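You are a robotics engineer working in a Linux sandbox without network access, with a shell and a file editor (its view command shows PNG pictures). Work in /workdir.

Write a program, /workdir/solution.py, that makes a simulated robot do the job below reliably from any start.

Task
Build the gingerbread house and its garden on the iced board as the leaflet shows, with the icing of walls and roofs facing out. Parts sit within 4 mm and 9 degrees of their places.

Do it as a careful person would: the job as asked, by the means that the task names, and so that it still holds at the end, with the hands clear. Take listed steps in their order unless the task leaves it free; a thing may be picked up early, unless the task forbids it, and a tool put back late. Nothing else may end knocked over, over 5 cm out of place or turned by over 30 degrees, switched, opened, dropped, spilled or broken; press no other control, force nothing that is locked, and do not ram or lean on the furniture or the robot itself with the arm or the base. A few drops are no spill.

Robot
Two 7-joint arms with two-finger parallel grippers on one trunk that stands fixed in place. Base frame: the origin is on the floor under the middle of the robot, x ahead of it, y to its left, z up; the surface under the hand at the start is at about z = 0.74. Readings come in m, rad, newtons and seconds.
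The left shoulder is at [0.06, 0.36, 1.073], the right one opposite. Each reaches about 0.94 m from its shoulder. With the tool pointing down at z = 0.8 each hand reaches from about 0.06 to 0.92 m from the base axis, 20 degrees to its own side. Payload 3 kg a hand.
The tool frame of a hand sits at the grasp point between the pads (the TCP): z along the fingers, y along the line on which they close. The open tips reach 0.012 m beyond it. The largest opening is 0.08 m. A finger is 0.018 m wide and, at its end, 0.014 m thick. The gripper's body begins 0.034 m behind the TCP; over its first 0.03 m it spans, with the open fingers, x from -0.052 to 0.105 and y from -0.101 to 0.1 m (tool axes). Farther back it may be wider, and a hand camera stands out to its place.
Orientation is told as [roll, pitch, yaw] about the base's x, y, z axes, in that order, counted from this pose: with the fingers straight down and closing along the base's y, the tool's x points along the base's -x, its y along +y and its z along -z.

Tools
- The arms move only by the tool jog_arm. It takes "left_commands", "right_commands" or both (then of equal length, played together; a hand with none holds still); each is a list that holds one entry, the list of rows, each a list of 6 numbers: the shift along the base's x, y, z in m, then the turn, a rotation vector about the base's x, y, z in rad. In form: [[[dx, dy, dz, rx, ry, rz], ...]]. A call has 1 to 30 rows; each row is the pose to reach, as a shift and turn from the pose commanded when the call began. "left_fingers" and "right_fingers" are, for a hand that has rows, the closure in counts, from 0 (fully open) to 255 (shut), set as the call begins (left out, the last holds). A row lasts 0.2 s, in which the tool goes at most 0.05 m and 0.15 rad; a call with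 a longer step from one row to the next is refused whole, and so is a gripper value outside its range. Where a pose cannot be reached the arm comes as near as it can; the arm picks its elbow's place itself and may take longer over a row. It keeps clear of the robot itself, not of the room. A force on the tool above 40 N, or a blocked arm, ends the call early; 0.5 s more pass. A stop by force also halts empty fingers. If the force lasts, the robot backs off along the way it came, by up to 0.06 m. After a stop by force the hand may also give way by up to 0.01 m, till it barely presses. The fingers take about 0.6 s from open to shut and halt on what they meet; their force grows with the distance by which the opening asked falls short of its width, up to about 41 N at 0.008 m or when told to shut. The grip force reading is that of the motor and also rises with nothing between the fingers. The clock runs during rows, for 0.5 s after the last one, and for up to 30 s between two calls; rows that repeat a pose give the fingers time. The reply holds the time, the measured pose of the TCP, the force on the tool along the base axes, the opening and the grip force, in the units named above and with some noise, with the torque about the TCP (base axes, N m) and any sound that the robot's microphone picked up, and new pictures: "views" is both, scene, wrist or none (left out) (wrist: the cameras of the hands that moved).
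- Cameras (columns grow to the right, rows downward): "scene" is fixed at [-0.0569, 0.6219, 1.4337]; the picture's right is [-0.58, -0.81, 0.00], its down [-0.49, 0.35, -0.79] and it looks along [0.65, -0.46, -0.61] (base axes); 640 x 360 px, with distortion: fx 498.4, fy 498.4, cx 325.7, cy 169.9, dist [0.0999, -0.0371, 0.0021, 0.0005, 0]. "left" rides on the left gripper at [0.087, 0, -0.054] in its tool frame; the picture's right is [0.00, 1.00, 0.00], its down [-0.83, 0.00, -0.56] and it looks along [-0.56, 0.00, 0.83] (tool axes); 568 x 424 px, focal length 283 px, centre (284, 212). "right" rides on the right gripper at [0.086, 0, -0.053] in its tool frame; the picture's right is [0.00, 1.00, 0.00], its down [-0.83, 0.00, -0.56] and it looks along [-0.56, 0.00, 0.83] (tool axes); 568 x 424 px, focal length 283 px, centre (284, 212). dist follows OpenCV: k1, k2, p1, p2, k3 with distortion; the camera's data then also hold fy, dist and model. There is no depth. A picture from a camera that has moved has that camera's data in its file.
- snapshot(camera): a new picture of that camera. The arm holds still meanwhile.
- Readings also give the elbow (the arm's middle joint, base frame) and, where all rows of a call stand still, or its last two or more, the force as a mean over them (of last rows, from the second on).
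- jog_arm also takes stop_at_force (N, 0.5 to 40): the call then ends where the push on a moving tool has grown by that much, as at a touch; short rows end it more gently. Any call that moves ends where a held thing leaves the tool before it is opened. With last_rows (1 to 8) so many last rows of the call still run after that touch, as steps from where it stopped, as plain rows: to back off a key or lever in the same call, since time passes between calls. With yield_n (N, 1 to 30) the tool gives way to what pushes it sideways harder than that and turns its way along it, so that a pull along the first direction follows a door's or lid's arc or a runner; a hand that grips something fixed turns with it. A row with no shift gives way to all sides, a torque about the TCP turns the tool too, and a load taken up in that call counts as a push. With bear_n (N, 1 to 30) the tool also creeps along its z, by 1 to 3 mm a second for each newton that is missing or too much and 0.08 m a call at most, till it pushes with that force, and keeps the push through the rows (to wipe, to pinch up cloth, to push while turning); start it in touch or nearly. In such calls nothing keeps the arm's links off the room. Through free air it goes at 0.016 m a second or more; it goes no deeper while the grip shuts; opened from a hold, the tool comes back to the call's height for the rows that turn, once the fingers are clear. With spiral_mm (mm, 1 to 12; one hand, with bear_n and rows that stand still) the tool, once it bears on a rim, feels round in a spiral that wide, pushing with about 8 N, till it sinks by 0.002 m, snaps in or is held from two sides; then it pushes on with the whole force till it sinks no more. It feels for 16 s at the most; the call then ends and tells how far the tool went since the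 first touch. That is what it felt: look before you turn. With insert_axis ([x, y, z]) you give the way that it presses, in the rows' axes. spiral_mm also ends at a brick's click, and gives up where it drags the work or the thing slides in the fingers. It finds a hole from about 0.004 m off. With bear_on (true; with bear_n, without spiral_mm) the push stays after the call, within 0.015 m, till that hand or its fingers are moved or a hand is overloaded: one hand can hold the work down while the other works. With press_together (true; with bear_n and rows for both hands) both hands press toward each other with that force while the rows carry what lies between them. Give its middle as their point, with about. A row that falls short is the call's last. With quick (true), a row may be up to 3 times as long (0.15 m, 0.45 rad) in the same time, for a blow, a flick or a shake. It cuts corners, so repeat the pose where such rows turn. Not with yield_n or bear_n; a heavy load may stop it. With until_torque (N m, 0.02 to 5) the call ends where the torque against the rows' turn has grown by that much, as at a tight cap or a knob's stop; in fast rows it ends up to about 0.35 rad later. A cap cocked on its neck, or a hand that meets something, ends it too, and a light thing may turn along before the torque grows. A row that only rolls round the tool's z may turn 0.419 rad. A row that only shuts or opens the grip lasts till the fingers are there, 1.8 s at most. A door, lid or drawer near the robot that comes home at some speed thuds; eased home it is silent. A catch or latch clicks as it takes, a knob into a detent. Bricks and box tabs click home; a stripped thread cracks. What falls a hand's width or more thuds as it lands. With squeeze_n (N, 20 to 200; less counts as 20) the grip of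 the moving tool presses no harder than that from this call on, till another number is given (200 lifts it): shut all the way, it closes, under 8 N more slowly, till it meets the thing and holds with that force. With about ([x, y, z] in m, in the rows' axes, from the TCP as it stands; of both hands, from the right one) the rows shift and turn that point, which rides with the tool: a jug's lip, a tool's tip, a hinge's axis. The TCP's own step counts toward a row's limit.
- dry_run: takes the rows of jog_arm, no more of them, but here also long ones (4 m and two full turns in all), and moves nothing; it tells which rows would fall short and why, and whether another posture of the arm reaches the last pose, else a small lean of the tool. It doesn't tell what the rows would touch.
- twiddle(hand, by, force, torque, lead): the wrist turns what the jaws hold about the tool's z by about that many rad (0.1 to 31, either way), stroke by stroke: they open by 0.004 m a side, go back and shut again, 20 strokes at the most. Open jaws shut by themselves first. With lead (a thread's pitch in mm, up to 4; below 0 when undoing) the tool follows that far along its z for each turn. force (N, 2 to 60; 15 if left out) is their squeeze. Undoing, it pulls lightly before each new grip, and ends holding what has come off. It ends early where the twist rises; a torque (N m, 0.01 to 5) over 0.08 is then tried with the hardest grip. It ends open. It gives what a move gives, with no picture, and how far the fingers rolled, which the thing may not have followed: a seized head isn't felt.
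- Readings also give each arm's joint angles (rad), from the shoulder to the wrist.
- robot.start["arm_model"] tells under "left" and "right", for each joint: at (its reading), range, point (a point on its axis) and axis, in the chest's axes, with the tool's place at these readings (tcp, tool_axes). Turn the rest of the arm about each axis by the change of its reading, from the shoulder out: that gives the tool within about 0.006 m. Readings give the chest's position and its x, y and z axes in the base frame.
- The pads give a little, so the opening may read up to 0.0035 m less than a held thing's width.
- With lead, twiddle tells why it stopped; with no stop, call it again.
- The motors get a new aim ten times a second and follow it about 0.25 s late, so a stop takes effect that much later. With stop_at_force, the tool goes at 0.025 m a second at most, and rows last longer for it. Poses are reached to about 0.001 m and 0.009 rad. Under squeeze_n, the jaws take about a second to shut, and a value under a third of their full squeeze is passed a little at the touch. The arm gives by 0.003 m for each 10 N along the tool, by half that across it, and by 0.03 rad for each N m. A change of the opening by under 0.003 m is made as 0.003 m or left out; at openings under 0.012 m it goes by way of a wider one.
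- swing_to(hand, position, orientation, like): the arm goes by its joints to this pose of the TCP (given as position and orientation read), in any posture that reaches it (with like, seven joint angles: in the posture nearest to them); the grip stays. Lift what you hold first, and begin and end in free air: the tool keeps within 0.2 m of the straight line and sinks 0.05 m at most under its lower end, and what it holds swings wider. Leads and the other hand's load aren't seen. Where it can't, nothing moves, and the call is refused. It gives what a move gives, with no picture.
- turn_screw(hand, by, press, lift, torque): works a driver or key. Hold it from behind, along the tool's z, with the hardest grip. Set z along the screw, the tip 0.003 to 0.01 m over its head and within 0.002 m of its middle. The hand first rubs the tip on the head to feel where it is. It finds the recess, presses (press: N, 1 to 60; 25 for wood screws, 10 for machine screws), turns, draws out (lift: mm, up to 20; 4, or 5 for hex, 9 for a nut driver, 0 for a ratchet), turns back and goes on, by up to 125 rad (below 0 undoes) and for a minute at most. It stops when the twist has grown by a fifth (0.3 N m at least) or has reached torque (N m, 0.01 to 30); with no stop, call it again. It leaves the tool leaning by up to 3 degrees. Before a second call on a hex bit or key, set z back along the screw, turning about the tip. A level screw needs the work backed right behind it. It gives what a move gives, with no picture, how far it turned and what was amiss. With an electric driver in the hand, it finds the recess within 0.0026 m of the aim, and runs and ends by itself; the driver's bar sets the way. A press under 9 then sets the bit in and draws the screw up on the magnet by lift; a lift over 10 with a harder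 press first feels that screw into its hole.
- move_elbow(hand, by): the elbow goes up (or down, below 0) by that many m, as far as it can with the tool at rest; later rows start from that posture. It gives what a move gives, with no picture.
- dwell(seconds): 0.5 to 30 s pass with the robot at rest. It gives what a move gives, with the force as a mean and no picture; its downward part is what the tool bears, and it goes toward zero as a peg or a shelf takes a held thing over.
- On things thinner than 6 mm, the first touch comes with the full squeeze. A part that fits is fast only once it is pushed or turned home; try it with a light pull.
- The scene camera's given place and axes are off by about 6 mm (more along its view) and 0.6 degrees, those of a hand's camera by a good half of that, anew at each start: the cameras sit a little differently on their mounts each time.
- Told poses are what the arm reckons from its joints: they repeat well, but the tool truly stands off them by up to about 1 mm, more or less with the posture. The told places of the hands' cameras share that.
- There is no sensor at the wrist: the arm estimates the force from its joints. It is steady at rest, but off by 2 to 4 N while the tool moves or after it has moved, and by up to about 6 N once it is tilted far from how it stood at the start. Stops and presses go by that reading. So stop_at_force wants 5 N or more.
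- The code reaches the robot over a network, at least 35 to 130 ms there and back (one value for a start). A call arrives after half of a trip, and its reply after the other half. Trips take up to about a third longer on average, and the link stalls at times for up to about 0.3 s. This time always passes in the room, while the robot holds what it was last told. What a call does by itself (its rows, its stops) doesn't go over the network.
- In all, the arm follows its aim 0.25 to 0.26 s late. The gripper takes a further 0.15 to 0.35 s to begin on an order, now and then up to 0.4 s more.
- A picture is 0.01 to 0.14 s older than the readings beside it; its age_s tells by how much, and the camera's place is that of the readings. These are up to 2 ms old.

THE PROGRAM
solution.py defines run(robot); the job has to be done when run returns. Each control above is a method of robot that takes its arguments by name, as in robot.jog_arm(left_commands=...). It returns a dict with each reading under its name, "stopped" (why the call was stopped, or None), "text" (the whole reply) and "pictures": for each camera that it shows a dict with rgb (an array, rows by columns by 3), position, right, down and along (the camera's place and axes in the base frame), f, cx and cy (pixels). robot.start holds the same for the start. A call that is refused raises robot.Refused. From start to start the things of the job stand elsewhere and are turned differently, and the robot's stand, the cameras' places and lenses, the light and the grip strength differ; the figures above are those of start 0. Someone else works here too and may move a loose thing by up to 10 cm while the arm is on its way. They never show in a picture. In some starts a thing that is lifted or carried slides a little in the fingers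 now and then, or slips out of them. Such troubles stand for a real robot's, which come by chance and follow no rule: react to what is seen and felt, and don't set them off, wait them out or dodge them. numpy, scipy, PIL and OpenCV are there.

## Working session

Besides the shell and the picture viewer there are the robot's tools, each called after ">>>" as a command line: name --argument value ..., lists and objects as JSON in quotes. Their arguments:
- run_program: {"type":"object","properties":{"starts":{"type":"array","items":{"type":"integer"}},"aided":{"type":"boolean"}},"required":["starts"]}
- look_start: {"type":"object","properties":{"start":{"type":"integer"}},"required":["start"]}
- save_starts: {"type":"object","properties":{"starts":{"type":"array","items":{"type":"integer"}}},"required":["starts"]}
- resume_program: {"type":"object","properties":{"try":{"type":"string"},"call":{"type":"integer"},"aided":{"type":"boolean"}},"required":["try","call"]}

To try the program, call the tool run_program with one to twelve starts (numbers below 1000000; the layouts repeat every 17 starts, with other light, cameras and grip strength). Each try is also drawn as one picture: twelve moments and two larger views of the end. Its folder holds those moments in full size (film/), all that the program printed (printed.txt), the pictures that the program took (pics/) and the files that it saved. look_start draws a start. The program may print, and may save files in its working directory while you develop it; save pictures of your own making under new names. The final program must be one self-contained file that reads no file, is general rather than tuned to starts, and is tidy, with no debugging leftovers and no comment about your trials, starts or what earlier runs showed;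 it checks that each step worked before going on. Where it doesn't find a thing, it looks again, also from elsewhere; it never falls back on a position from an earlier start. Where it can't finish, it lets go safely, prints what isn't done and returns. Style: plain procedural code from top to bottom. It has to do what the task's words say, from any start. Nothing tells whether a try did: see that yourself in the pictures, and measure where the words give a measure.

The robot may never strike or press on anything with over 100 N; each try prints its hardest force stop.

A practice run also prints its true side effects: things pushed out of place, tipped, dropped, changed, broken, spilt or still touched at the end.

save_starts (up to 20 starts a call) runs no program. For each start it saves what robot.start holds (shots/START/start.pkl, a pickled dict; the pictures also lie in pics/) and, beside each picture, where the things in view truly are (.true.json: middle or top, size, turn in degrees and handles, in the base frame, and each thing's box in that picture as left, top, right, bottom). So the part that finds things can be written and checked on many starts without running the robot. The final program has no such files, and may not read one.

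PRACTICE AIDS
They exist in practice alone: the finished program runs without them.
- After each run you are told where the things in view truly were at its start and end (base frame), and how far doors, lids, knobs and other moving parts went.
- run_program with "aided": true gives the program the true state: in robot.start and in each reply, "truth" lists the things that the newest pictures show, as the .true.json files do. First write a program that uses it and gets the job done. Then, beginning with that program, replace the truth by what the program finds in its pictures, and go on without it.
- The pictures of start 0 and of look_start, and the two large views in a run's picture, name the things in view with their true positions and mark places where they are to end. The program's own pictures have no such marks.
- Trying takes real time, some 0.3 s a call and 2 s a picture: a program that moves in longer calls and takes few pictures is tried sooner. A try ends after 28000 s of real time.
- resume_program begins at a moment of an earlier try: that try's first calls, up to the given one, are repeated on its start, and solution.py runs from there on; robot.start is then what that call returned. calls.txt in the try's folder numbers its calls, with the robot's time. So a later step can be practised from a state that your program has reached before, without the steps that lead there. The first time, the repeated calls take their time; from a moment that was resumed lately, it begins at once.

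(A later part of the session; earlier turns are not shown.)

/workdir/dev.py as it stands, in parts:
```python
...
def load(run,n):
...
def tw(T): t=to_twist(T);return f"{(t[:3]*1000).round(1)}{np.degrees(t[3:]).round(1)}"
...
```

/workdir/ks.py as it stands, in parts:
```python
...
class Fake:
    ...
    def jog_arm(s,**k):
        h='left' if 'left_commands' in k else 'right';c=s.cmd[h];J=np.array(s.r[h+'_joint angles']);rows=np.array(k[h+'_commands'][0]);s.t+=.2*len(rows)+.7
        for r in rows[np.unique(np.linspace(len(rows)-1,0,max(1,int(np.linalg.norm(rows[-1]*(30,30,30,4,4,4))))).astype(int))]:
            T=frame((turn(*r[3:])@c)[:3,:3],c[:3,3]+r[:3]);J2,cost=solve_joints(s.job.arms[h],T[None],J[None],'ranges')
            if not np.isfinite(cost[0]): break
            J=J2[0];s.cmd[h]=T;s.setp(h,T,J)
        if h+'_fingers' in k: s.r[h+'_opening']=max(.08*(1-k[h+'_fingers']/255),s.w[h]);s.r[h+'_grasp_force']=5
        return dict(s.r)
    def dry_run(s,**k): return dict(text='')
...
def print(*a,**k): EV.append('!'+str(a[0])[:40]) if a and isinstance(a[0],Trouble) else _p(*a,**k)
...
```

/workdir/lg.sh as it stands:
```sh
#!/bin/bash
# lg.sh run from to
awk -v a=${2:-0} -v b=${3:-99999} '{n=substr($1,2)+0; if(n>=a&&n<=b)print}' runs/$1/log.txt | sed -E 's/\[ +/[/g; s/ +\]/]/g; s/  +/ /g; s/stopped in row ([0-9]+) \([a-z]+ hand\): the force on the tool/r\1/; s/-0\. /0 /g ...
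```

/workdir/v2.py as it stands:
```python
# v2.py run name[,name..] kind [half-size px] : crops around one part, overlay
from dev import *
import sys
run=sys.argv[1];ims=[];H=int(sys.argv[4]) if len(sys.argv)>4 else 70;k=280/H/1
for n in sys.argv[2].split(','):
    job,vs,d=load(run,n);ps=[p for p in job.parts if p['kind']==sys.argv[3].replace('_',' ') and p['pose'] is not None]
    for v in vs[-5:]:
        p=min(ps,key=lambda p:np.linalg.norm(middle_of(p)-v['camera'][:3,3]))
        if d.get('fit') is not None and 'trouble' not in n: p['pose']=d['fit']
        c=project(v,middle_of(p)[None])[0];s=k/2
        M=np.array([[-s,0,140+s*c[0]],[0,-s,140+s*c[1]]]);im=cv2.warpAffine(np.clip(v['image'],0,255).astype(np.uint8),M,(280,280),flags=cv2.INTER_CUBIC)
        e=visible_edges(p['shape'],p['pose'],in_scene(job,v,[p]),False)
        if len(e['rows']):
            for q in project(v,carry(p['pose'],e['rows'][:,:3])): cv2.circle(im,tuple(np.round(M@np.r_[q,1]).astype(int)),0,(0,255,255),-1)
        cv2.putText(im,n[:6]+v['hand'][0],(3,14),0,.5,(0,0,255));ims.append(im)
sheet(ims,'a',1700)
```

```bash
cd /workdir && grep -n "gumdrop" runs/023_start125/log.txt | sed -E 's/\[ +/[/g; s/ +\]/]/g; s/  +/ /g' | cut -c1-170 | grep -v "END\|search" | head -50
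```

```text
134:[534 1034s] STEP left red gumdrop
135:[534 1034s] PLAN red gumdrop 7s r w17 p[0 -2 25] z[0.5 -0.02 -0.87] c1.6 g7.8 s0.0 > r w17 p[0 -2 25] z[0.5 -0. -0.87] c2.1 g5.3 s0.2 GOAL
142:[559 1081s] PLACED red gumdrop s0.95 n106 MOVED from 0.58/2 [1. -0.1 -2.4][0.1 0.1 0.] TRUE[-0.2 -0.7 0.6] yaw-45.0 tilt0
143:[559 1081s] STEP right red gumdrop
144:[559 1081s] PLAN red gumdrop 4s r w17 p[0 2 22] z[-0.43 0.26 -0.87] c1.1 g4.9 s0.0 > r w17 p[0 2 22] z[0.48 -0.16 -0.87] c2.0 g5.3 s0.5 GOAL
152:[598 1172s] PLACED red gumdrop s0.85 n113 stay/2 [0.2 -0. -5.][0.1 0.1 0.] TRUE[0.5 59.2 0.6] yaw-45.0 tilt0
153:[598 1172s] STEP left yellow gumdrop
154:[598 1172s] PLAN yellow gumdrop 5s l w17 p[0 -5 23] z[0. 0. -1.] c1.2 g8.0 s0.0 > l w17 p[0 -5 23] z[0. -0. -1.] c1.5 g4.5 s0.0 GOAL
183:[690 1294s] TROUBLE the yellow gumdrop has slid too far in the left hand s0.59 n66
186:[696 1312s] STEP left yellow gumdrop
187:[696 1312s] PLAN yellow gumdrop 0s l w17 p[0 -14 19] z[-0. 0.43 -0.9] c0.0 > l w17 p[0 -14 19] z[0.14 -0.41 -0.9] c4.6 g-0.4 s0.2 GOAL
190:[710 1326s] TROUBLE the yellow gumdrop has slid too far in the left hand s0.79 n99
193:[738 1336s] STEP left yellow gumdrop
194:[738 1336s] PLAN yellow gumdrop 17s l w17 p[0 -9 17] z[0. 0.54 -0.84] c0.0 > l w17 p[0 -9 17] z[-0.16 -0.16 -0.97] c1.3 g8.0 s1.3 REST
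199:[754 1375s] PLACED yellow gumdrop s0.94 n168 MOVED from 0.83/2 [1.8 0.5 -3.2][-14. 14.3 -0.] TRUE[0.2 0.7 0.6] yaw1.0 tilt0
200:[754 1375s] STEP left yellow gumdrop
201:[754 1375s] PLAN yellow gumdrop 4s l w17 p[0 -5 23] z[-0. -0. -1.] c1.2 g8.0 s0.0 > l w17 p[0 -5 23] z[0. -0. -1.] c1.5 g4.5 s0.0 GOAL
208:[779 1417s] PLACED yellow gumdrop s0.86 n128 stay/2 [-0.2 0.3 0.1][0.1 0.1 0.] TRUE[35. -1.1 0.6] yaw-45.0 tilt0
209:[779 1417s] STEP right yellow gumdrop
210:[779 1417s] PLAN yellow gumdrop 3s r w17 p[0 5 23] z[-0. 0. -1.] c1.2 g8.0 s0.0 > r w17 p[0 5 23] z[0. -0. -1.] c1.3 g4.5 s0.0 GOAL
212:[787 1444s] TROUBLE the yellow gumdrop is not seen where it was s0.00 n88
213:[820 1504s] REVIEW yellow gumdrop lost s0.00
216:[820 1504s] STEP right yellow gumdrop
217:[820 1504s] PLAN yellow gumdrop 4s r w17 p[0 5 23] z[0. -0. -1.] c1.2 g8.0 s0.0 > r w17 p[0 5 23] z[0. -0. -1.] c1.3 g4.5 s0.0 GOAL
225:[847 1556s] PLACED yellow gumdrop s0.94 n117 MOVED from 0.72/2 [-0.8 0. 0.1][0.1 0.1 -0.] TRUE[35.6 59.2 0.6] yaw-45.0 tilt0
```

```bash
cd /workdir && ./lg.sh 023_start125 598 760 180 | grep -v "watch\|STEP"; ./lg.sh 023_start125 780 822 180; sed -n '/^def gumdrop/,/^[A-Z]/p' src/b_kit.py
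```

```text
[598 1172s] PLACED red gumdrop s0.85 n113 stay/2 [0.2 0 -5.][0.1 0.1 0.] TRUE[0.5 59.2 0.6] y-45 tilt0
[598 1172s] PLAN yellow gumdrop 5s l w17 p[0 -5 23] z[0. 0. -1.] c1.2 g8.0 s0.0 > l w17 p[0 -5 23] z[0. 0 -1.] c1.5 g4.5 s0.0 GOAL
[610 1204s] grip s0.86 c1.0 n87 stay/2 [-0.3 0 0.2][0. 0. 0.] TRUE[-57.5 -321.6 14.4] y-45 tilt0
[614 1210s] opening 0.0159 w17.2 7.3 F [-0.8, -1.5, 0.4]
[620 1223s] held s0.89 n89 MOVED from 0.56/2 ch [3.2 0.9 -1.6][1.5 -5. -0.] goal [3.2 0.9 26.7][1.5 -4.7 0.] TRUE[32.3 -1.5 -25.8] y-45 tilt0
[624 1227s] held s0.80 n92 stay/2 ch [0 -0.1 -0.][0 0. -0.] goal [0.8 0.3 10.8][-0.1 0 -0.] TRUE[33.9 -1.1 -10.] y-45 tilt0
[625 1227s] STOP left r7 changed by as much F [0.5, -0.2, 1.8] at [0.5745, 0.1792, 0.7835]
[628 1232s] held s0.76 n65 stay/2 ch [-0.2 0.2 -0.][0. 0. 0.] goal [0.3 -0.1 5.6][-0.2 -0.3 0.] TRUE[34.5 -0.7 -4.8] y-45 tilt0
[632 1235s] held s0.66 n90 stay/5 ch [0. 0 0.1][0. 0. -0.] goal [0.1 -0.1 11.][-0.1 0.5 -0.] TRUE[34.6 -0.8 -10.3] y-45 tilt0
[635 1239s] held s0.70 n45 stay/5 ch [0 0.1 0.1][0. 0. 0.] goal [2.6 0.7 2.9][-0.1 0.2 -0.] TRUE[32.1 -1.5 -2.1] y-45 tilt0
[638 1242s] held s0.64 n82 MOVED from 0.56/5 ch [-1. -0.2 1.5][-0.6 1.2 0.3] goal [-1.5 -0.3 12.6][-0.6 1.7 -0.] TRUE[36. -0.6 -11.8] y-45 tilt0
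[642 1245s] held s0.68 n89 stay/5 ch [0. 0. 0.][0. 0. -0.] goal [-1.8 -0.4 10.5][-0.1 0.4 -0.] TRUE[36.5 -0.4 -9.7] y-45 tilt0
[643 1245s] STOP left r7 changed by as much F [-1.0, 0.9, 0.5] at [0.5738, 0.1782, 0.7826]
[646 1250s] held s0.78 n68 stay/2 ch [0.1 -0.1 0.1][0 0 -0.] goal [-0.5 -0.7 6.9][-0.1 0.4 -0.] TRUE[35.2 -0.1 -6.1] y-45 tilt0
[650 1253s] held s0.68 n89 stay/5 ch [0 0. 0.1][0 0 0.] goal [-0.3 -1.1 11.2][0.2 0. 0.] TRUE[35.1 0.3 -10.4] y-45 tilt0
[651 1253s] STOP left r7 changed by as much F [0.5, 2.3, 1.1] at [0.5748, 0.1781, 0.7821]
[654 1258s] held s0.73 n66 stay/3 ch [0. -0.1 -0.][0 0 -0.] goal [0.1 -0.7 6.][0.2 0. 0.] TRUE[34.6 0 -5.3] y-45 tilt0
[658 1261s] held s0.78 n83 stay/2 ch [0. 0.1 0.1][0. 0. 0.] goal [-1.3 -0.7 11.1][0.2 0. 0.] TRUE[36. -0.1 -10.3] y-45 tilt0
[659 1261s] STOP left r7 changed by as much F [1.7, -2.8, 1.5] at [0.5744, 0.179, 0.7815]
[662 1265s] held s0.71 n80 stay/5 ch [0. -0.1 -0.][0 0 -0.] goal [-0.2 0.7 6.2][0.1 -0.1 0.] TRUE[35. -1.5 -5.4] y-45 tilt0
[666 1269s] held s0.71 n86 stay/5 ch [0.1 -0.1 0.1][0. 0 -0.] goal [0 0. 11.7][-0.2 0.3 -0.] TRUE[34.7 -0.8 -10.9] y-45 tilt0
[667 1269s] STOP left r7 changed by as much F [0.6, -0.6, 0.7] at [0.5747, 0.1786, 0.7813]
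[670 1274s] held s0.69 n63 stay/5 ch [0.1 0.2 0.2][0. 0 0.] goal [0.2 0.1 5.6][-0.2 0.3 -0.] TRUE[34.5 -0.9 -4.8] y-45 tilt0
[674 1277s] held s0.68 n93 MOVED from 0.59/5 ch [-2.5 -0.6 0.6][-1.1 5.6 0.7] goal [-1.9 -0.2 12.1][-0.9 5.4 -0.] TRUE[35.8 -0.8 -11.2] y-45 tilt0
[678 1281s] held s0.67 n64 MOVED from 0.49/5 ch [-0.5 -0.3 1.8][1. -4. 0.1] goal [0.1 -0.6 12.8][1. -4. 0.] TRUE[35.3 -0.1 -11.9] y-45 tilt0
[682 1284s] held s0.71 n80 MOVED from 0.61/5 ch [2. 0.7 -2.3][-2.6 8.3 0.3] goal [2.8 1. 8.8][-2.8 8.1 -0.] TRUE[30.6 -2.3 -7.7] y-45 tilt0
[684 1286s] STOP left r8 changed by as much F [2.6, 0.2, 1.3] at [0.5726, 0.178, 0.7809]
[687 1291s] held s0.59 n36 MOVED from 0.42/5 ch [-0.7 -0.5 -2.][-1.3 2.8 -0.3] goal [0. -0.9 5.][-1.2 3. -0.] TRUE[34.2 -0.1 -4.1] y-45 tilt0
[690 1294s] held s0.59 n66 MOVED from 0.45/18 ch [-1.8 -0.9 2.5][-3.2 6.9 0.9] goal [-1.1 -2.5 13.2][-5. 9.5 -0.] TRUE[34.4 0.9 -12.] y-45 tilt0
[690 1294s] TROUBLE the yellow gumdrop has slid too far in the left hand s0.59 n66
[696 1312s] held s0.75 n48 MOVED from 0.51/5 ch [0.9 0.5 -2.2][-2.8 8.2 -0.2] goal [-0.6 -1.9 11.3][-7.7 17.6 -0.] TRUE[-3.4 -1.1 3.7] y154 tilt26
[696 1312s] PLAN yellow gumdrop 0s l w17 p[0 -14 19] z[0 0.43 -0.9] c0.0 > l w17 p[0 -14 19] z[0.14 -0.41 -0.9] c4.6 g-0.4 s0.2 GOAL
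[710 1326s] held s0.79 n99 MOVED from 0.45/2 ch [-1.9 6.9 1.3][6.9 2. 0.1] goal [-2.2 6.1 27.6][6.6 2.3 0.] TRUE[36.5 -5.8 -29.1] y-45 tilt0
[710 1326s] TROUBLE the yellow gumdrop has slid too far in the left hand s0.79 n99
[738 1336s] held s0.79 n96 stay/2 ch [0. -0.1 0.][0. 0. 0.] goal [-2.1 6.2 27.6][6.6 2.3 0.] TRUE[36.5 -6. -29.1] y-45 tilt0
[738 1336s] PLAN yellow gumdrop 17s l w17 p[0 -9 17] z[0. 0.54 -0.84] c0.0 > l w17 p[0 -9 17] z[-0.16 -0.16 -0.97] c1.3 g8.0 s1.3 REST
[744 1364s] held s0.74 n99 stay/2 ch [0.1 -0.1 0.1][0 0 0.] goal [-0.2 -1.1 19.8][0. 0.1 0.] TRUE[-0.6 -0.6 1.9] y0 tilt19
[747 1368s] held s0.74 n106 stay/2 ch [0 0 0.1][0 0 -0.] goal [0.2 -0.3 3.][0. 0.1 0.] TRUE[-1. -0.3 1.7] y0 tilt19
[750 1370s] held s0.80 n103 stay/2 ch [0. 0. -0.1][0. 0 -0.] goal [0.3 -0.3 0.4][0. 0. 0.] TRUE[-1.1 -0.4 1.3] y0 tilt19
[754 1375s] PLACED yellow gumdrop s0.94 n168 MOVED from 0.83/2 [1.8 0.5 -3.2][-14. 14.3 -0.] TRUE[0.2 0.7 0.6] y1 tilt0
[754 1375s] PLAN yellow gumdrop 4s l w17 p[0 -5 23] z[0 0 -1.] c1.2 g8.0 s0.0 > l w17 p[0 -5 23] z[0. 0 -1.] c1.5 g4.5 s0.0 GOAL
[759 1387s] grip s0.89 c1.0 n90 stay/1 [0.1 0.1 -0.2][0 0. 0.] TRUE[0.1 0.6 0.8] y1 tilt0
[786 1443s] watch 5s ('[716.2 361.1 872.3][90.4 -63.3 7.2]', False)
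[787 1444s] TROUBLE the yellow gumdrop is not seen where it was s0.00 n88
[820 1504s] REVIEW yellow gumdrop lost s0.00
[820 1504s] search yellow gumdrop s0.93 [756.8 -444.7 740.][-3.4 -0.5 69.6]
[820 1504s] NEAR [0.7 -0.39 0.76] 1s missing [] 0
[820 1504s] STEP right yellow gumdrop
[820 1504s] PLAN yellow gumdrop 4s r w17 p[0 5 23] z[0. 0 -1.] c1.2 g8.0 s0.0 > r w17 p[0 5 23] z[0. 0 -1.] c1.3 g4.5 s0.0 GOAL
def gumdrop(colour):
    ring = [polygon(8.6, 20)]
    return make_shape([prism(ring, 0, 18, colour, LYING), prism(ring, 18, 24.4, colour, LYING, 0.63)],
                      colour=colour, plate=False, pinches=across((8.6, 8), (8.6, 14), (8.6, 18)),
                      twins=[turn(z=angle * DEG) for angle in range(0, 360, 18)], rests=[np.eye(4)])


def roof():
    knob = [((10.5 * np.cos(a), -11, 31 + 10.5 * np.sin(a)), (-10.5 * np.cos(a), -11, 31 - 10.5 * np.sin(a)))
            for a in np.arange(0, 180, 30) * DEG]
    return make_shape([block(-62.5, 62.5, -3, 3, 0, 62, "brown"), prism([polygon(10.5, 20, 0, 31)], -17, -3, "white")],
                      colour="brown", plate=False, pinches=knob + both_sides((0, 0, 0, 62), (25, 0, 25, 62)),
                      twins=[np.eye(4), shift(z=62 * MM) @ turn(y=np.pi)], rests=[ICING_UP])


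def chimney():
    """The chimney is soft: a full squeeze would dent it. No pinch brings the cap's rim onto a pad's rear edge."""
    body = prism([mirrored([(0, 9)] + notch(0, 0, 9)[3:] + [(13, 0), (13, 36), (0, 36)])], -11, 11, "brown")
    pinches = across((13, 10), (13, 19), (13.7, 36.5))
    pinches += [((0, -y, z), (0, y, z)) for y, z in ((11, 19), (11.7, 36.5))] + [((0, 0, 0), (0, 0, 39.7))]
    return make_shape([body, block(-13.7, 13.7, -11.7, 11.7, 36, 39.7, "white")], colour="brown", plate=False,
                      pinches=pinches, twins=[np.eye(4), ABOUT_FACE], rests=[np.eye(4)], soft=True)


def rack_shape(x0, x1):
    rails = [block(x0, x1, -10, -4, 0, 12, "brown"), block(x0, x1, 4, 10, 0, 12, "brown")]
    return make_shape(rails + [block(x0, x1, -4, 4, 0, 4, "brown")], 2 * MM)


TALL_TIERS = [(15, 14.5), (29, 14.5), (16, 38.5), (24, 38.5), (13, 62.5), (18.5, 62.5)]
```

```bash
cd /workdir && export OMP_NUM_THREADS=1 && python v2.py 023_start125 0610_grip,0620_held,0624_held,0628_held,0635_held,0646_held,0690_held yellow_gumdrop 45; cat > t58.py <<'E'
exec(open('/workdir/dev.py').read())
for n in ('0620_held','0624_held','0628_held','0632_held','0635_held','0638_held','0646_held'):
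    job,vs,d=load('023_start125',n)
    print(n,job.reading['left_position'],job.reading['left_orientation'],job.reading['left_ft_force'],job.reading['left_opening'],job.reading['left_grasp_force'],job.sag['left']*1e3,tw(job.in_hand['left']),job.reading['left_joint angles'])
E
python t58.py
```

```text
0620_held [0.5747, 0.1791, 0.8045] [0.0, 0.003, 0.316] [-0.3, -0.5, -0.6] 0.0159 7.5 [0.159 0.028 0.335] [-7.8 -0.2 24. ][-124.6  124.5   -5.5] [0.497, 0.466, -0.147, 2.22, 0.152, 0.466, 0.546]
0624_held [0.5742, 0.1792, 0.7891] [0.0, 0.089, 0.314] [-0.6, -0.9, -0.5] 0.0159 6.9 [0.292 0.081 0.369] [-7.7 -0.2 24. ][-124.6  124.5   -5.5] [0.442, 0.515, -0.103, 2.162, 0.204, 0.546, 0.485]
0628_held [0.5738, 0.1788, 0.7839] [-0.004, 0.085, 0.314] [-1.1, -0.5, 0.0] 0.0159 7.5 [ 0.238 -0.074  0.367] [-7.7  0.  24. ][-124.6  124.6   -5.5] [0.44, 0.525, -0.099, 2.164, 0.208, 0.529, 0.483]
0632_held [0.5739, 0.1788, 0.7894] [0.002, 0.098, 0.314] [-0.7, -0.5, 0.5] 0.0159 7.4 [ 0.233 -0.051  0.308] [-7.6 -0.  23.9][-124.6  124.6   -5.5] [0.44, 0.517, -0.101, 2.157, 0.204, 0.559, 0.485]
0635_held [0.5763, 0.1793, 0.7812] [0.0, 0.093, 0.316] [1.9, 1.6, 4.7] 0.0158 6.7 [0.27  0.047 0.277] [-7.6  0.1 23.9][-124.6  124.6   -5.5] [0.435, 0.538, -0.098, 2.149, 0.209, 0.539, 0.48]
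0638_held [0.5733, 0.1786, 0.7893] [0.002, 0.098, 0.314] [-1.1, -0.4, -0.9] 0.0159 7.2 [ 0.286 -0.007  0.408] [-6.5  0.2 22.5][-124.9  125.5   -3.9] [0.44, 0.515, -0.099, 2.159, 0.204, 0.557, 0.485]
0646_held [0.5736, 0.1781, 0.7835] [0.003, 0.073, 0.314] [-0.7, 0.8, 0.2] 0.0161 7.9 [ 0.439 -0.049  0.291] [-6.5  0.1 22.4][-124.9  125.5   -3.9] [0.452, 0.525, -0.106, 2.169, 0.194, 0.517, 0.499]
```

View /workdir/pics/a.png

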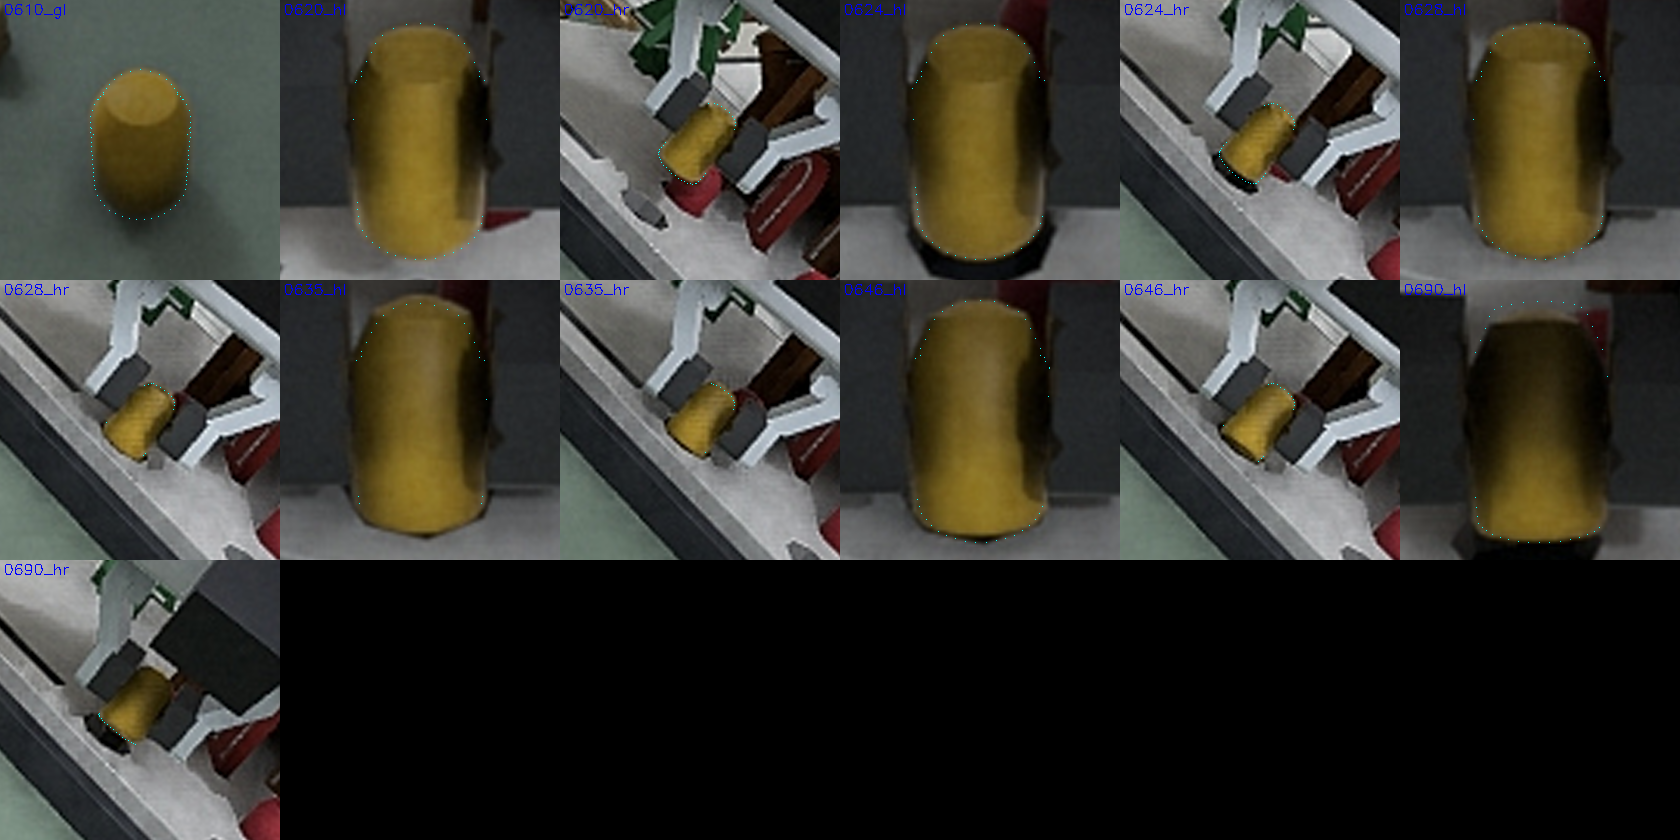

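```bash
cd /workdir && cp -r src bak/src8 && cat x_dry.py && cat > x_lift.py <<'E'
def run(robot):
    r=robot.start;print(r['text'][:900])
    rows=[[0,0,0.005*(k+1),0,0,0] for k in range(6)]
    print(robot.dry_run(left_commands=[rows])['text'])
    r=robot.jog_arm(left_commands=[rows],stop_at_force=14,squeeze_n=20);print(r['stopped']);print(r['text'][:1200])
E
cp x_lift.py solution.py
```

```text
import pickle
np.set_printoptions(suppress=True,linewidth=170,precision=2)
def restore(robot,f):
    d=pickle.load(open(f,'rb'))
    job=SimpleNamespace(robot=robot,random=np.random.default_rng(1),watching=None,overview=[],doubts=[],**{k:d[k] for k in('reading','table','in_hand','width','mount','balance','lens','arms','aim','setbacks','offset','bias','sag')})
    job.parts=[dict(kind=k,shape=SHAPES[k],pose=T) for k,T in d['parts']];job.held={h:job.parts[i[0]] if i else None for h,i in d['held'].items()}
    job.board=dict(shape=BOARD,pose=d['board']);job.leaflet=dict(shape=LEAFLET,pose=d['leaflet'],margin=3*MM);job.fixtures=[job.leaflet,job.board]
    for T,b in d['racks']: job.fixtures.append(dict(shape=rack_shape(b[0,0]/MM,b[1,0]/MM),pose=T))
    return job,d
def run(robot):
    job,d=restore(robot,'/workdir/runs/020_start129/d0268_trouble.pkl')
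    for h in HANDS:
        J=joint_angles(job,h);print(h,job.aim[h][:3,3],job.aim[h][:3,2],job.aim[h][:3,0],J,forward(job.arms[h],J[None])[1][0,[3,5,6]].ravel())
    for h in HANDS:
        for name,dl in (('up',(0,0,1)),('back',(-1,0,0)),('fwd',(1,0,0)),('+y',(0,1,0)),('-y',(0,-1,0))):
            rows=[list(np.array(dl)*k*.02)+[0,0,0] for k in range(1,11)]
            print(h,name,robot.dry_run(**{h+'_commands':[rows]})['text'][:230])
```

>>> resume_program --try "runs/023_start125" --call 146

```text
start 125: the program ran to its end; ended at 286 s after 2 calls; force stops 0; side effects: gb back is still touched; picture: runs/024_start125/film.png
truly, at the start (base frame, m): gingerbread side wall middle [0.73, 0.395, 0.781], turned -90.0 degrees; gingerbread side wall middle [0.73, -0.095, 0.781], turned -90.0 degrees; gingerbread door gable middle [0.805, 0.395, 0.796], turned -90.0 degrees; gingerbread window gable middle [0.805, -0.095, 0.796], turned -90.0 degrees; gingerbread roof middle [0.531, 0.428, 0.75], turned -172.0 degrees; gingerbread roof middle [0.53, -0.09, 0.75], turned 34.0 degrees; gingerbread ridge middle [0.66, 0.395, 0.763], turned -90.0 degrees; gingerbread chimney middle [0.535, 0.534, 0.76], turned -123.0 degrees; gingerbread door middle [0.59, -0.26, 0.769], turned -90.0 degrees; tall fir foot middle [0.73, 0.535, 0.788], turned -90.0 degrees; tall fir tip middle [0.805, 0.535, 0.79], turned -90.0 degrees; short fir foot middle [0.73, -0.235, 0.776], turned -90.0 degrees; short fir tip middle [0.805, -0.235, 0.777], turned -90.0 degrees; gingerbread fence middle [0.66, -0.07, 0.764], turned -90.0 degrees; gingerbread fence middle [0.66, -0.18, 0.764], turned -90.0 degrees; gumdrop middle [0.506, 0.252, 0.752], turned -47.0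 degrees
truly, at the end (base frame, m): gingerbread side wall middle [0.71, 0.183, 0.791], turned 180.0 degrees; gingerbread side wall middle [0.71, 0.118, 0.791], turned 0.0 degrees; gingerbread door gable middle [0.805, 0.395, 0.796], turned -90.0 degrees; gingerbread window gable middle [0.797, -0.095, 0.795], turned -90.0 degrees; gingerbread roof middle [0.531, 0.428, 0.75], turned -172.0 degrees; gingerbread roof middle [0.53, -0.09, 0.75], turned 34.0 degrees; gingerbread ridge middle [0.66, 0.395, 0.763], turned -90.0 degrees; gingerbread chimney middle [0.535, 0.534, 0.76], turned -123.0 degrees; tall fir foot middle [0.73, 0.535, 0.788], turned -90.0 degrees; tall fir tip middle [0.805, 0.535, 0.79], turned -90.0 degrees; gingerbread fence middle [0.66, -0.07, 0.764], turned -90.0 degrees; gumdrop middle [0.506, 0.252, 0.752], turned -47.0 degrees; gumdrop middle [0.67, 0.501, 0.752], turned -15.0 degrees; iced slate board middle [0.67, 0.15, 0.751], turned -90.0 degrees; leaflet middle [0.95, 0.258, 0.873], turned -94.0 degrees
t: 285.5
left_position: [0.7917, -0.0926, 0.8342]
left_orientation: [-0.181, 0.515, 1.487]
left_ft_force: [0.9, -1.7, -0.8]
left_mean force: [1.03, -1.62, -0.78]
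left_moment: [0.03, 0.12, 0.31]
left_opening: 0.0065
left_grasp_force: 23.8
left_joint angles: [0.456, 1.25, 0.101, 0.805, 0.436, 0.757, 1.735]
left_elbow: [0.3491, 0.209, 1.0952]
right_position: [0.5936, -0.0731, 0.9425]
right_orientation: [1.284, 0.202, -0.217]
right_ft_force: [2.0, 1.5, 1.8]
right_mean force: [2.03, 1.43, 1.59]
right_moment: [0.25, 0.06, 0.24]
right_opening: 0.08
right_grasp_force: 0.1
right_joint angles: [0.07, 0.361, 0.194, 2.19, 1.717, 1.054, -0.756]
right_elbow: [0.246, -0.3309, 1.34]
left joints allow a turn about the tool's z of: [0.0, 0.0]
chest position: [-0.0, 0.0001, 1.0731]
chest axes: [[1.0, 0.0, 0.0], [0.0, 1.0, 0.0], [0.0, 0.0, 1.0]]
left hand would fall short: row 1, 2, 3, 4, 5, 6 (row 1: the arm would meet the other arm; short by 0.005 m and 0.0 rad; another posture of the arm reaches the last pose)
None
t: 286.4
left_position: [0.7917, -0.0926, 0.8342]
left_orientation: [-0.181, 0.515, 1.487]
left_ft_force: [1.1, -1.6, -0.7]
left_moment: [0.01, 0.13, 0.31]
left_opening: 0.0065
left_grasp_force: 23.9
left_joint angles: [0.456, 1.25, 0.101, 0.805, 0.436, 0.757, 1.735]
left_elbow: [0.3491, 0.209, 1.0952]
left hand out of reach, approached as far as the arm can: row 1 (row 1: the arm would meet the other arm; short by 0.005 m and 0.0 rad)
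right_position: [0.5936, -0.0731, 0.9425]
right_orientation: [1.284, 0.202, -0.217]
right_ft_force: [2.0, 1.4, 1.5]
right_moment: [0.29, 0.06, 0.25]
right_opening: 0.08
right_grasp_force: 0.1
right_joint angles: [0.07, 0.361, 0.194, 2.19, 1.717, 1.054, -0.756]
right_elbow: [0.246, -0.3309, 1.34]
left joints allow a turn about the tool's z of: [0.0, 0.0]
chest position: [-0.0, 0.0001, 1.0731]
chest axes: [[1.0, 0.0, 0.0], [0.0, 1.0, 0.0], [0.0, 0.0, 1.0]]
```

```bash
cd /workdir && for r in 120 129 130; do echo == $r; grep -n -A4 "TROUBLE" runs/023_start$r/log.txt | sed -E 's/\[ +/[/g; s/ +\]/]/g; s/  +/ /g; s/^[0-9]+[-:]//' | grep -v "STEP\|^--" | cut -c1-170; done; ./lg.sh 023_start129 480 530 170 | grep -v "watch\|STEP"
```

```text
== 120
[201 407s] TROUBLE the door slipped out of the right hand s0.83 n109
[234 478s] search door s0.89 [574.5 -199. 745.5][-17.6 -115.9 -115.3]
[234 478s] NEAR [0.57 -0.2 0.76] 3s missing [] 0
[234 478s] PLAN door 21s None
[246 532s] TROUBLE the door slipped out of the left hand s0.90 n120
[277 600s] search door s0.81 [624.4 -232.6 740.9][88.8 3.6 -4.9]
[277 600s] NEAR [0.57 -0.17 0.76] 3s missing [] 0
[277 600s] PLAN door 6s None
[801 1736s] TROUBLE the yellow gumdrop has slid too far in the right hand s0.66 n102
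[803 1742s] watch 3s ('[768.2 207. 894.][107.2 -28.5 -20.3]', False)
[805 1744s] held s0.65 n101 stay/5 ch [0. 0.1 0.1][0. -0. 0.] goal [2. -1.4 28.3][-3.5 -10.8 0.] TRUE[34.8 61.9 -26.6] yaw-84.0 tilt0
[805 1744s] PLAN yellow gumdrop 21s r w17 p[0 -2 23] z[-0. -0.19 -0.98] c0.0 > r w17 p[0 -2 23] z[-0.18 -0.07 -0.98] c0.0 g8.0 s0.0 REST
[857 1866s] TROUBLE the right hand finds no way s0.00 n0
[857 1866s] PLAN fence 2s r w6 p[15 0 34] z[-0. -0.26 -0.97] c0.9 g8.0 s0.0 > r w6 p[15 0 34] z[0. -0.26 -0.97] c1.0 g5.3 s0.0 GOAL
[865 1889s] watch 2s ('[363.3 165.1 879.][118.2 37.6 73.1]', False)
[866 1890s] grip s0.84 c1.0 n33 MOVED from 0.72/2 [-0.3 0.5 0.2][0.5 -0.7 -0.3] TRUE[0.3 0.7 1.2] yaw-90.0 tilt0
== 129
[411 759s] TROUBLE the chimney is not seen where it was s0.00 n139
[442 818s] REVIEW chimney lost s0.00
[442 818s] search chimney s0.73 [561.4 436.4 739.4][2.1 -0.2 -167.1]
[442 818s] NEAR [0.49 0.38 0.76] 5s missing [] 0
[630 1128s] TROUBLE the short fir tip is not seen well in the right hand s0.16 n135
[632 1135s] watch 3s ('[496.1 87.2 993.8][128.5 34.6 15.1]', False)
[634 1137s] held s0.41 n164 MOVED from 0.21/21 ch [0.6 -6. -0.6][-0.8 0.8 -1.4] goal [1.5 -5.2 -0.7][-0.7 0.9 -1.7] TRUE[-1.6 3.8 1.2] yaw180.0 tilt2
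[634 1137s] PLAN short fir tip 0s r w41 p[1 -4 32] z[0. -0.51 -0.86] c0.0 > r w41 p[1 -4 32] z[-0. 0.51 -0.86] c2.3 g5.4 s1.0 GOAL
[855 1578s] TROUBLE the fence slipped out of the right hand s0.64 n17
[888 1645s] search fence s0.67 [561.1 -333.1 743.][1.5 -2. -90.7]
[888 1645s] NEAR [0.56 -0.33 0.76] 2s missing [] 0
[888 1645s] PLAN fence 2s r w6 p[25 0 30] z[-0. -0.26 -0.97] c1.0 g8.0 s0.0 > r w6 p[25 0 30] z[0. -0.26 -0.97] c1.1 g8.0 s0.0 GOAL
== 130
[420 754s] TROUBLE the tall fir foot is not seen where it was s0.28 n191
[452 821s] REVIEW roof [0.3 1.4 0.2][0.4 0.1 -0.1] s0.82
[452 821s] REVIEW tall fir foot [0.4 -2. 3.4][4.7 -11.1 2.6] s0.81
[452 821s] NEAR [0.76 0.16 0.78] 4s missing [] 0
[585 1066s] TROUBLE the right hand finds no way s0.78 n18
[585 1066s] PLAN red gumdrop 9s l w17 p[0 -3 21] z[0.61 0.35 -0.71] c1.3 g5.9 s0.0 > l w17 p[0 -3 21] z[0.68 0.22 -0.7] c3.2 g2.4 s0.5 GOAL
[590 1085s] watch 3s False
[591 1089s] grip s0.95 c1.0 n105 MOVED from 0.36/2 [-1.8 0.2 0.][0.4 -0.4 0.1] TRUE[1.3 0.6 1.5] yaw169.0 tilt0
[481 904s] opening 0.0051 w6.0 17.4 F [-1.0, 0.5, 5.5]
[486 912s] held s0.60 n309 stay/5 ch [0.3 0.4 0.1][0. -0.2 -0.] goal [0. 0.4 27.6][-0.2 -0.1 -0.1] TRUE[-0.3 0.8 0.3] y-90 tilt0
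[489 915s] held s0.66 n343 MOVED from 0.56/5 ch [-1.2 -0.3 0.4][-1.2 0.5 0.4] goal [-1.2 -0.1 12.3][-1.4 0.4 0.3] TRUE[0.6 0.9 -0.3] y-90 tilt0
[493 919s] held s0.70 n316 stay/5 ch [0.3 -0.2 0.1][0 -0.1 0.] goal [-0.1 -0.1 11.6][-0.2 0.1 -0.1] TRUE[0.6 0.3 -0.7] y-91 tilt1
[494 919s] STOP left r6 changed by as much F [0.4, -0.3, 1.8] at [0.6111, 0.1067, 0.8363]
[497 923s] held s0.66 n323 stay/5 ch [-0.1 0.1 -0.][0. 0.1 0.1] goal [-0.1 -0.5 8.3][0 0.1 -0.1] TRUE[-0.4 0.8 -0.3] y-90 tilt2
[501 927s] held s0.66 n323 stay/5 ch [-0.3 0.1 -0.2][0. 0 0.1] goal [0.9 0.1 11.7][0 0.1 0.] TRUE[-0.3 0.1 -0.8] y-90 tilt2
[502 927s] STOP left r6 changed by as much F [1.1, 0.9, 1.6] at [0.6124, 0.1073, 0.8363]
[505 931s] held s0.72 n322 MOVED from 0.62/5 ch [0.3 0.4 -0.][0.7 -0.1 -0.] goal [0.9 1.5 8.3][0.7 0. 0.] TRUE[-0.3 0.1 -0.3] y-90 tilt2
[508 934s] held s0.69 n307 stay/5 ch [0.2 0. -0.][0 0 0.] goal [1.6 0.7 12.2][0.9 -0.4 0.5] TRUE[0.3 0 -0.2] y-90 tilt2
[512 937s] held s0.66 n312 stay/5 ch [-0.1 0.2 -0.1][0 0.1 0.1] goal [-1.4 -0.1 11.2][-0.1 -0.1 0.6] TRUE[0.1 1.3 -0.2] y-90 tilt1
[514 938s] STOP left r5 changed by as much F [0.5, -0.1, -0.4] at [0.6091, 0.1073, 0.8362]
[517 942s] held s0.68 n311 stay/5 ch [0.2 -0.1 0.][0 0. -0.] goal [-1.7 -0.5 8.8][-0.2 -0.1 0.1] TRUE[0.4 0.7 0.1] y-90 tilt1
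[521 945s] held s0.64 n311 stay/5 ch [-0.2 0.1 0.][0. 0 0.] goal [0.3 0 11.2][-0.1 -0.1 0.1] TRUE[0.4 1.2 -0.3] y-90 tilt1
[524 949s] held s0.68 n265 stay/5 ch [-0.1 0 -0.][0 0. 0.] goal [0.5 -0.9 0.7][-0.1 -0.1 0.2] TRUE[0.2 1.1 0.2] y-91 tilt1
[528 953s] PLACED tall fir foot s0.77 n412 stay/2 [0.6 -0.6 0.][0. 0. 0.2] TRUE[-0.1 0.9 0.9] y-90 tilt0
[528 953s] PLAN short fir foot 2s r w6 p[11 0 33] z[0 0.5 -0.87] c0.5 g8.0 s0.0 > r w6 p[11 0 33] z[0. 0.5 -0.87] c0.7 g8.0 s0.0 GOAL
```

```bash
cd /workdir && ./lg.sh 023_start129 528 660 170 | grep -v "watch\|STEP" | head -48; ./lg.sh 023_start130 405 480 170 | grep -v "STEP"
```

```text
[528 953s] PLACED tall fir foot s0.77 n412 stay/2 [0.6 -0.6 0.][0. 0. 0.2] TRUE[-0.1 0.9 0.9] y-90 tilt0
[528 953s] PLAN short fir foot 2s r w6 p[11 0 33] z[0 0.5 -0.87] c0.5 g8.0 s0.0 > r w6 p[11 0 33] z[0. 0.5 -0.87] c0.7 g8.0 s0.0 GOAL
[538 978s] grip s0.69 c1.0 n214 stay/3 [0.1 -0.2 0.][0 0 0.] TRUE[-0.5 0.1 -0.1] y-90 tilt0
[542 985s] opening 0.0051 w6.0 18.2 F [-0.8, -0.2, 1.5]
[549 994s] held s0.57 n303 stay/5 ch [-0.3 0. -0.][0 0.1 0.1] goal [-0.3 0.1 28.8][-0.2 0. 0.1] TRUE[-0.1 1.1 -0.9] y-90 tilt0
[552 997s] held s0.51 n301 stay/21 ch [0.1 0.1 0.][0 0 0.] goal [0.4 0. 10.3][-0.3 0 0.1] TRUE[-0.8 1.2 -0.4] y-90 tilt0
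[553 997s] STOP right r6 changed by as muc F [-0.4, 0.0, -0.8] at [0.6103, -0.1174, 0.7952]
[556 1002s] held s0.53 n307 stay/21 ch [0.1 0.1 -0.1][0 0 0.] goal [0.1 0.7 9.][-0.1 -0.1 0.2] TRUE[-0.5 0.5 -0.1] y-90 tilt1
[560 1005s] held s0.55 n302 stay/5 ch [-0.1 0. -0.][0 0 0.1] goal [0.5 0.2 11.6][-0.1 -0.1 0.3] TRUE[0.1 1. -0.7] y-90 tilt1
[561 1005s] STOP right r6 changed by as muc F [-0.7, 0.1, -0.7] at [0.611, -0.1186, 0.795]
[564 1010s] held s0.49 n294 stay/21 ch [0 -0.1 -0.][0 0 0.] goal [1.2 0.1 8.7][-0.1 -0.1 0.3] TRUE[-0.6 0.2 0.1] y-90 tilt1
[567 1012s] held s0.56 n304 stay/5 ch [0.2 0. -0.1][0 0 -0.] goal [1. 0.3 13.2][-0.1 -0.1 0.3] TRUE[-0.4 0 -0.4] y-90 tilt1
[570 1015s] held s0.56 n314 stay/5 ch [0.2 0 -0.][0 0 0.] goal [-1. -0.4 11.1][-0.1 -0.1 0.3] TRUE[-0.4 0.6 -0.2] y-90 tilt1
[573 1019s] held s0.50 n234 stay/21 ch [-0.1 -0.1 -0.][0 -0.1 0.] goal [-0.7 -0.3 0.7][-0.2 -0.2 0.4] TRUE[-0.7 0.5 0.2] y-90 tilt1
[577 1024s] PLACED short fir foot s0.72 n427 MOVED from 0.55/5 [-0.8 0.7 -0.][0. 0. -0.3] TRUE[-0.7 0.6 -0.1] y-90 tilt0
[577 1024s] PLAN tall fir tip 2s l w37 p[0 0 64] z[0 0. -1.] c1.2 g8.0 s0.0 > l w37 p[0 0 64] z[0. 0 -1.] c1.2 g8.0 s0.0 GOAL
[585 1048s] grip s0.59 c1.0 n229 stay/5 [-0.4 0.4 0.3][0.1 0. -0.] TRUE[0.3 0.2 0.2] y-90 tilt0
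[589 1055s] opening 0.0353 w37.0 12.3 F [0.7, 0.3, 0.6]
[594 1063s] held s0.66 n456 stay/5 ch [0.1 0.1 0.2][0. -0.1 -0.] goal [-0.4 0.4 99.4][0.3 -0.3 -0.2] TRUE[-0.4 1.5 -1.] y0 tilt0
[597 1066s] held s0.71 n423 stay/5 ch [-0.1 0.1 0.2][0. -0.1 -0.] goal [-0.4 0.6 82.6][0.3 -0.3 -0.2] TRUE[-0.4 1.3 -1.1] y0 tilt0
[600 1074s] STOP left r14 changed by as muc F [1.3, -0.6, 0.6] at [0.612, 0.1089, 0.8254]
[603 1080s] held s0.61 n243 MOVED from 0.37/5 ch [-1.5 0.8 -0.5][-1.1 1.8 0.] goal [-0.9 1.2 -0.6][-0.9 1.7 0.2] TRUE[1.6 -0.2 0.2] y0 tilt1
[607 1085s] PLACED tall fir tip s0.75 n382 MOVED from 0.63/2 [0.2 1.5 0.][0. 0. 1.] TRUE[0 0.1 0.4] y0 tilt0
[607 1085s] PLAN short fir tip 2s r w41 p[0 1 31] z[-0.5 -0.01 -0.87] c1.4 g8.0 s0.0 > r w41 p[0 1 31] z[0. 0.5 -0.87] c2.6 g6.8 s1.0 GOAL
[615 1100s] grip s0.56 c1.0 n121 stay/5 [-0.1 -0.1 -0.][0 0 -0.] TRUE[-0.1 -0.1 0.4] y-90 tilt0
[618 1106s] opening 0.0393 w41.4 11.8 F [-0.4, 0.5, 1.5]
[623 1114s] held s0.59 n306 stay/5 ch [0.1 0. 0.1][0. 0. 0.] goal [-0.6 0.5 77.5][0.2 0.2 -0.4] TRUE[-0.4 -0.6 -0.1] y180 tilt2
[626 1118s] held s0.47 n293 stay/21 ch [0.2 0. 0.][0 -0.1 0.] goal [-0.1 0.1 59.8][0.2 0.1 -0.3] TRUE[-0.9 -1.3 -0.4] y180 tilt2
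[630 1128s] TROUBLE the short fir tip is not seen well in the right hand s0.16 n135
[634 1137s] held s0.41 n164 MOVED from 0.21/21 ch [0.6 -6. -0.6][-0.8 0.8 -1.4] goal [1.5 -5.2 -0.7][-0.7 0.9 -1.7] TRUE[-1.6 3.8 1.2] y180 tilt2
[634 1137s] PLAN short fir tip 0s r w41 p[1 -4 32] z[0. -0.51 -0.86] c0.0 > r w41 p[1 -4 32] z[0 0.51 -0.86] c2.3 g5.4 s1.0 GOAL
[638 1141s] held s0.54 n310 MOVED from 0.35/21 ch [-0.4 4.9 -0.1][1.4 -0.4 2.3] goal [-1.2 4.6 76.7][1.3 0. 2.1] TRUE[-0.7 0.7 0.6] y-179 tilt2
[642 1146s] held s0.54 n290 stay/5 ch [-0.2 0. -0.][0. 0. -0.] goal [-0.3 0.6 59.][-0.1 0.2 -0.3] TRUE[-1.6 0.1 0.3] y179 tilt1
[646 1155s] held s0.42 n156 MOVED from 0.30/21 ch [0. -3.7 0.3][-2.6 -0.2 -0.5] goal [0.7 -3.2 -0.7][-2.7 -0.1 -0.8] TRUE[-1.6 2.5 1.1] y179 tilt1
[651 1162s] held s0.60 n279 MOVED from 0.39/5 ch [-0.2 3.8 0.][4.1 -0.1 -0.2] goal [-0.5 2.2 60.2][4.1 0. -0.7] TRUE[-0.5 0.9 0.3] y179 tilt4
[655 1166s] held s0.60 n296 stay/5 ch [0.1 -0.1 0.][0 0 -0.] goal [-0.2 -0.8 59.5][-0.2 0.2 -0.1] TRUE[-0.7 1.5 -0.1] y180 tilt1
[659 1175s] held s0.42 n154 stay/21 ch [-0.1 0 -0.][0. 0 -0.] goal [0.1 -0.3 -0.6][-0.1 0.1 -0.1] TRUE[-1.1 1. 1.] y180 tilt1
[407 732s] held s0.82 n312 stay/2 ch [0.1 -0.1 0.1][0 0 0.] goal [0.1 0.1 10.5][0.1 -0.3 0.1] TRUE[0.9 0.6 2.7] y-90 tilt0
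[410 736s] held s0.78 n267 stay/2 ch [0.1 0 0.1][0. 0. -0.] goal [0.3 -0.3 1.1][0.1 -0.3 0.1] TRUE[0.7 1. 2.1] y-90 tilt0
[414 741s] PLACED tall fir foot s0.39 n419 MOVED from 0.11/9 [1.2 1.1 -2.4][-5.5 -4.3 -1.8] TRUE[-7.3 -2.6 4.3] y-90 tilt15
[414 741s] PLAN tall fir foot 4s l w6 p[0 0 74] z[0 -0.09 -1.] c0.4 g8.0 s0.1 > l w6 p[0 0 74] z[0. 0 -1.] c0.4 g8.0 s0.0 GOAL
[419 753s] watch 2s ('[484.8 85.4 904.8][-14.6 108.9 10.1]', False)
[420 754s] TROUBLE the tall fir foot is not seen where it was s0.28 n191
[452 821s] REVIEW roof [0.3 1.4 0.2][0.4 0.1 -0.1] s0.82
[452 821s] REVIEW tall fir foot [0.4 -2. 3.4][4.7 -11.1 2.6] s0.81
[452 821s] NEAR [0.76 0.16 0.78] 4s missing [] 0
[452 821s] PLAN tall fir foot 3s l w6 p[-13 0 57] z[0 -0.27 -0.96] c0.7 g8.0 s0.3 > l w6 p[-13 0 57] z[0. -0.26 -0.97] c0.8 g8.0 s0.0 GOAL
[460 851s] watch 3s ('[599.8 -5.1 928.8][98. 106.8 101.1]', np.float64(0.05))
[461 852s] grip s0.67 c1.0 n213 stay/5 [0.1 0.2 0.1][0.1 0 0.] TRUE[0.6 1.2 1.8] y-90 tilt15
[465 860s] opening 0.0054 w6.0 16.7 F [-1.9, -0.8, -0.1]
[472 865s] held s0.72 n379 stay/5 ch [-0.2 0.2 -0.3][0.1 0.2 -0.1] goal [-0.6 -0.4 49.7][0 0.1 -0.1] TRUE[1.2 0.1 0.5] y-90 tilt1
[476 868s] held s0.64 n342 stay/5 ch [0.1 0.1 -0.3][0.1 0. -0.1] goal [-0.1 -0.6 27.9][0.1 0.2 -0.2] TRUE[0.7 0.3 1.3] y-90 tilt1
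[479 871s] held s0.69 n319 stay/5 ch [0.2 0.1 -0.1][0. -0.2 0.] goal [0.7 0. 11.4][0.1 -0.1 -0.2] TRUE[0.1 -0.3 0.9] y-90 tilt1
```

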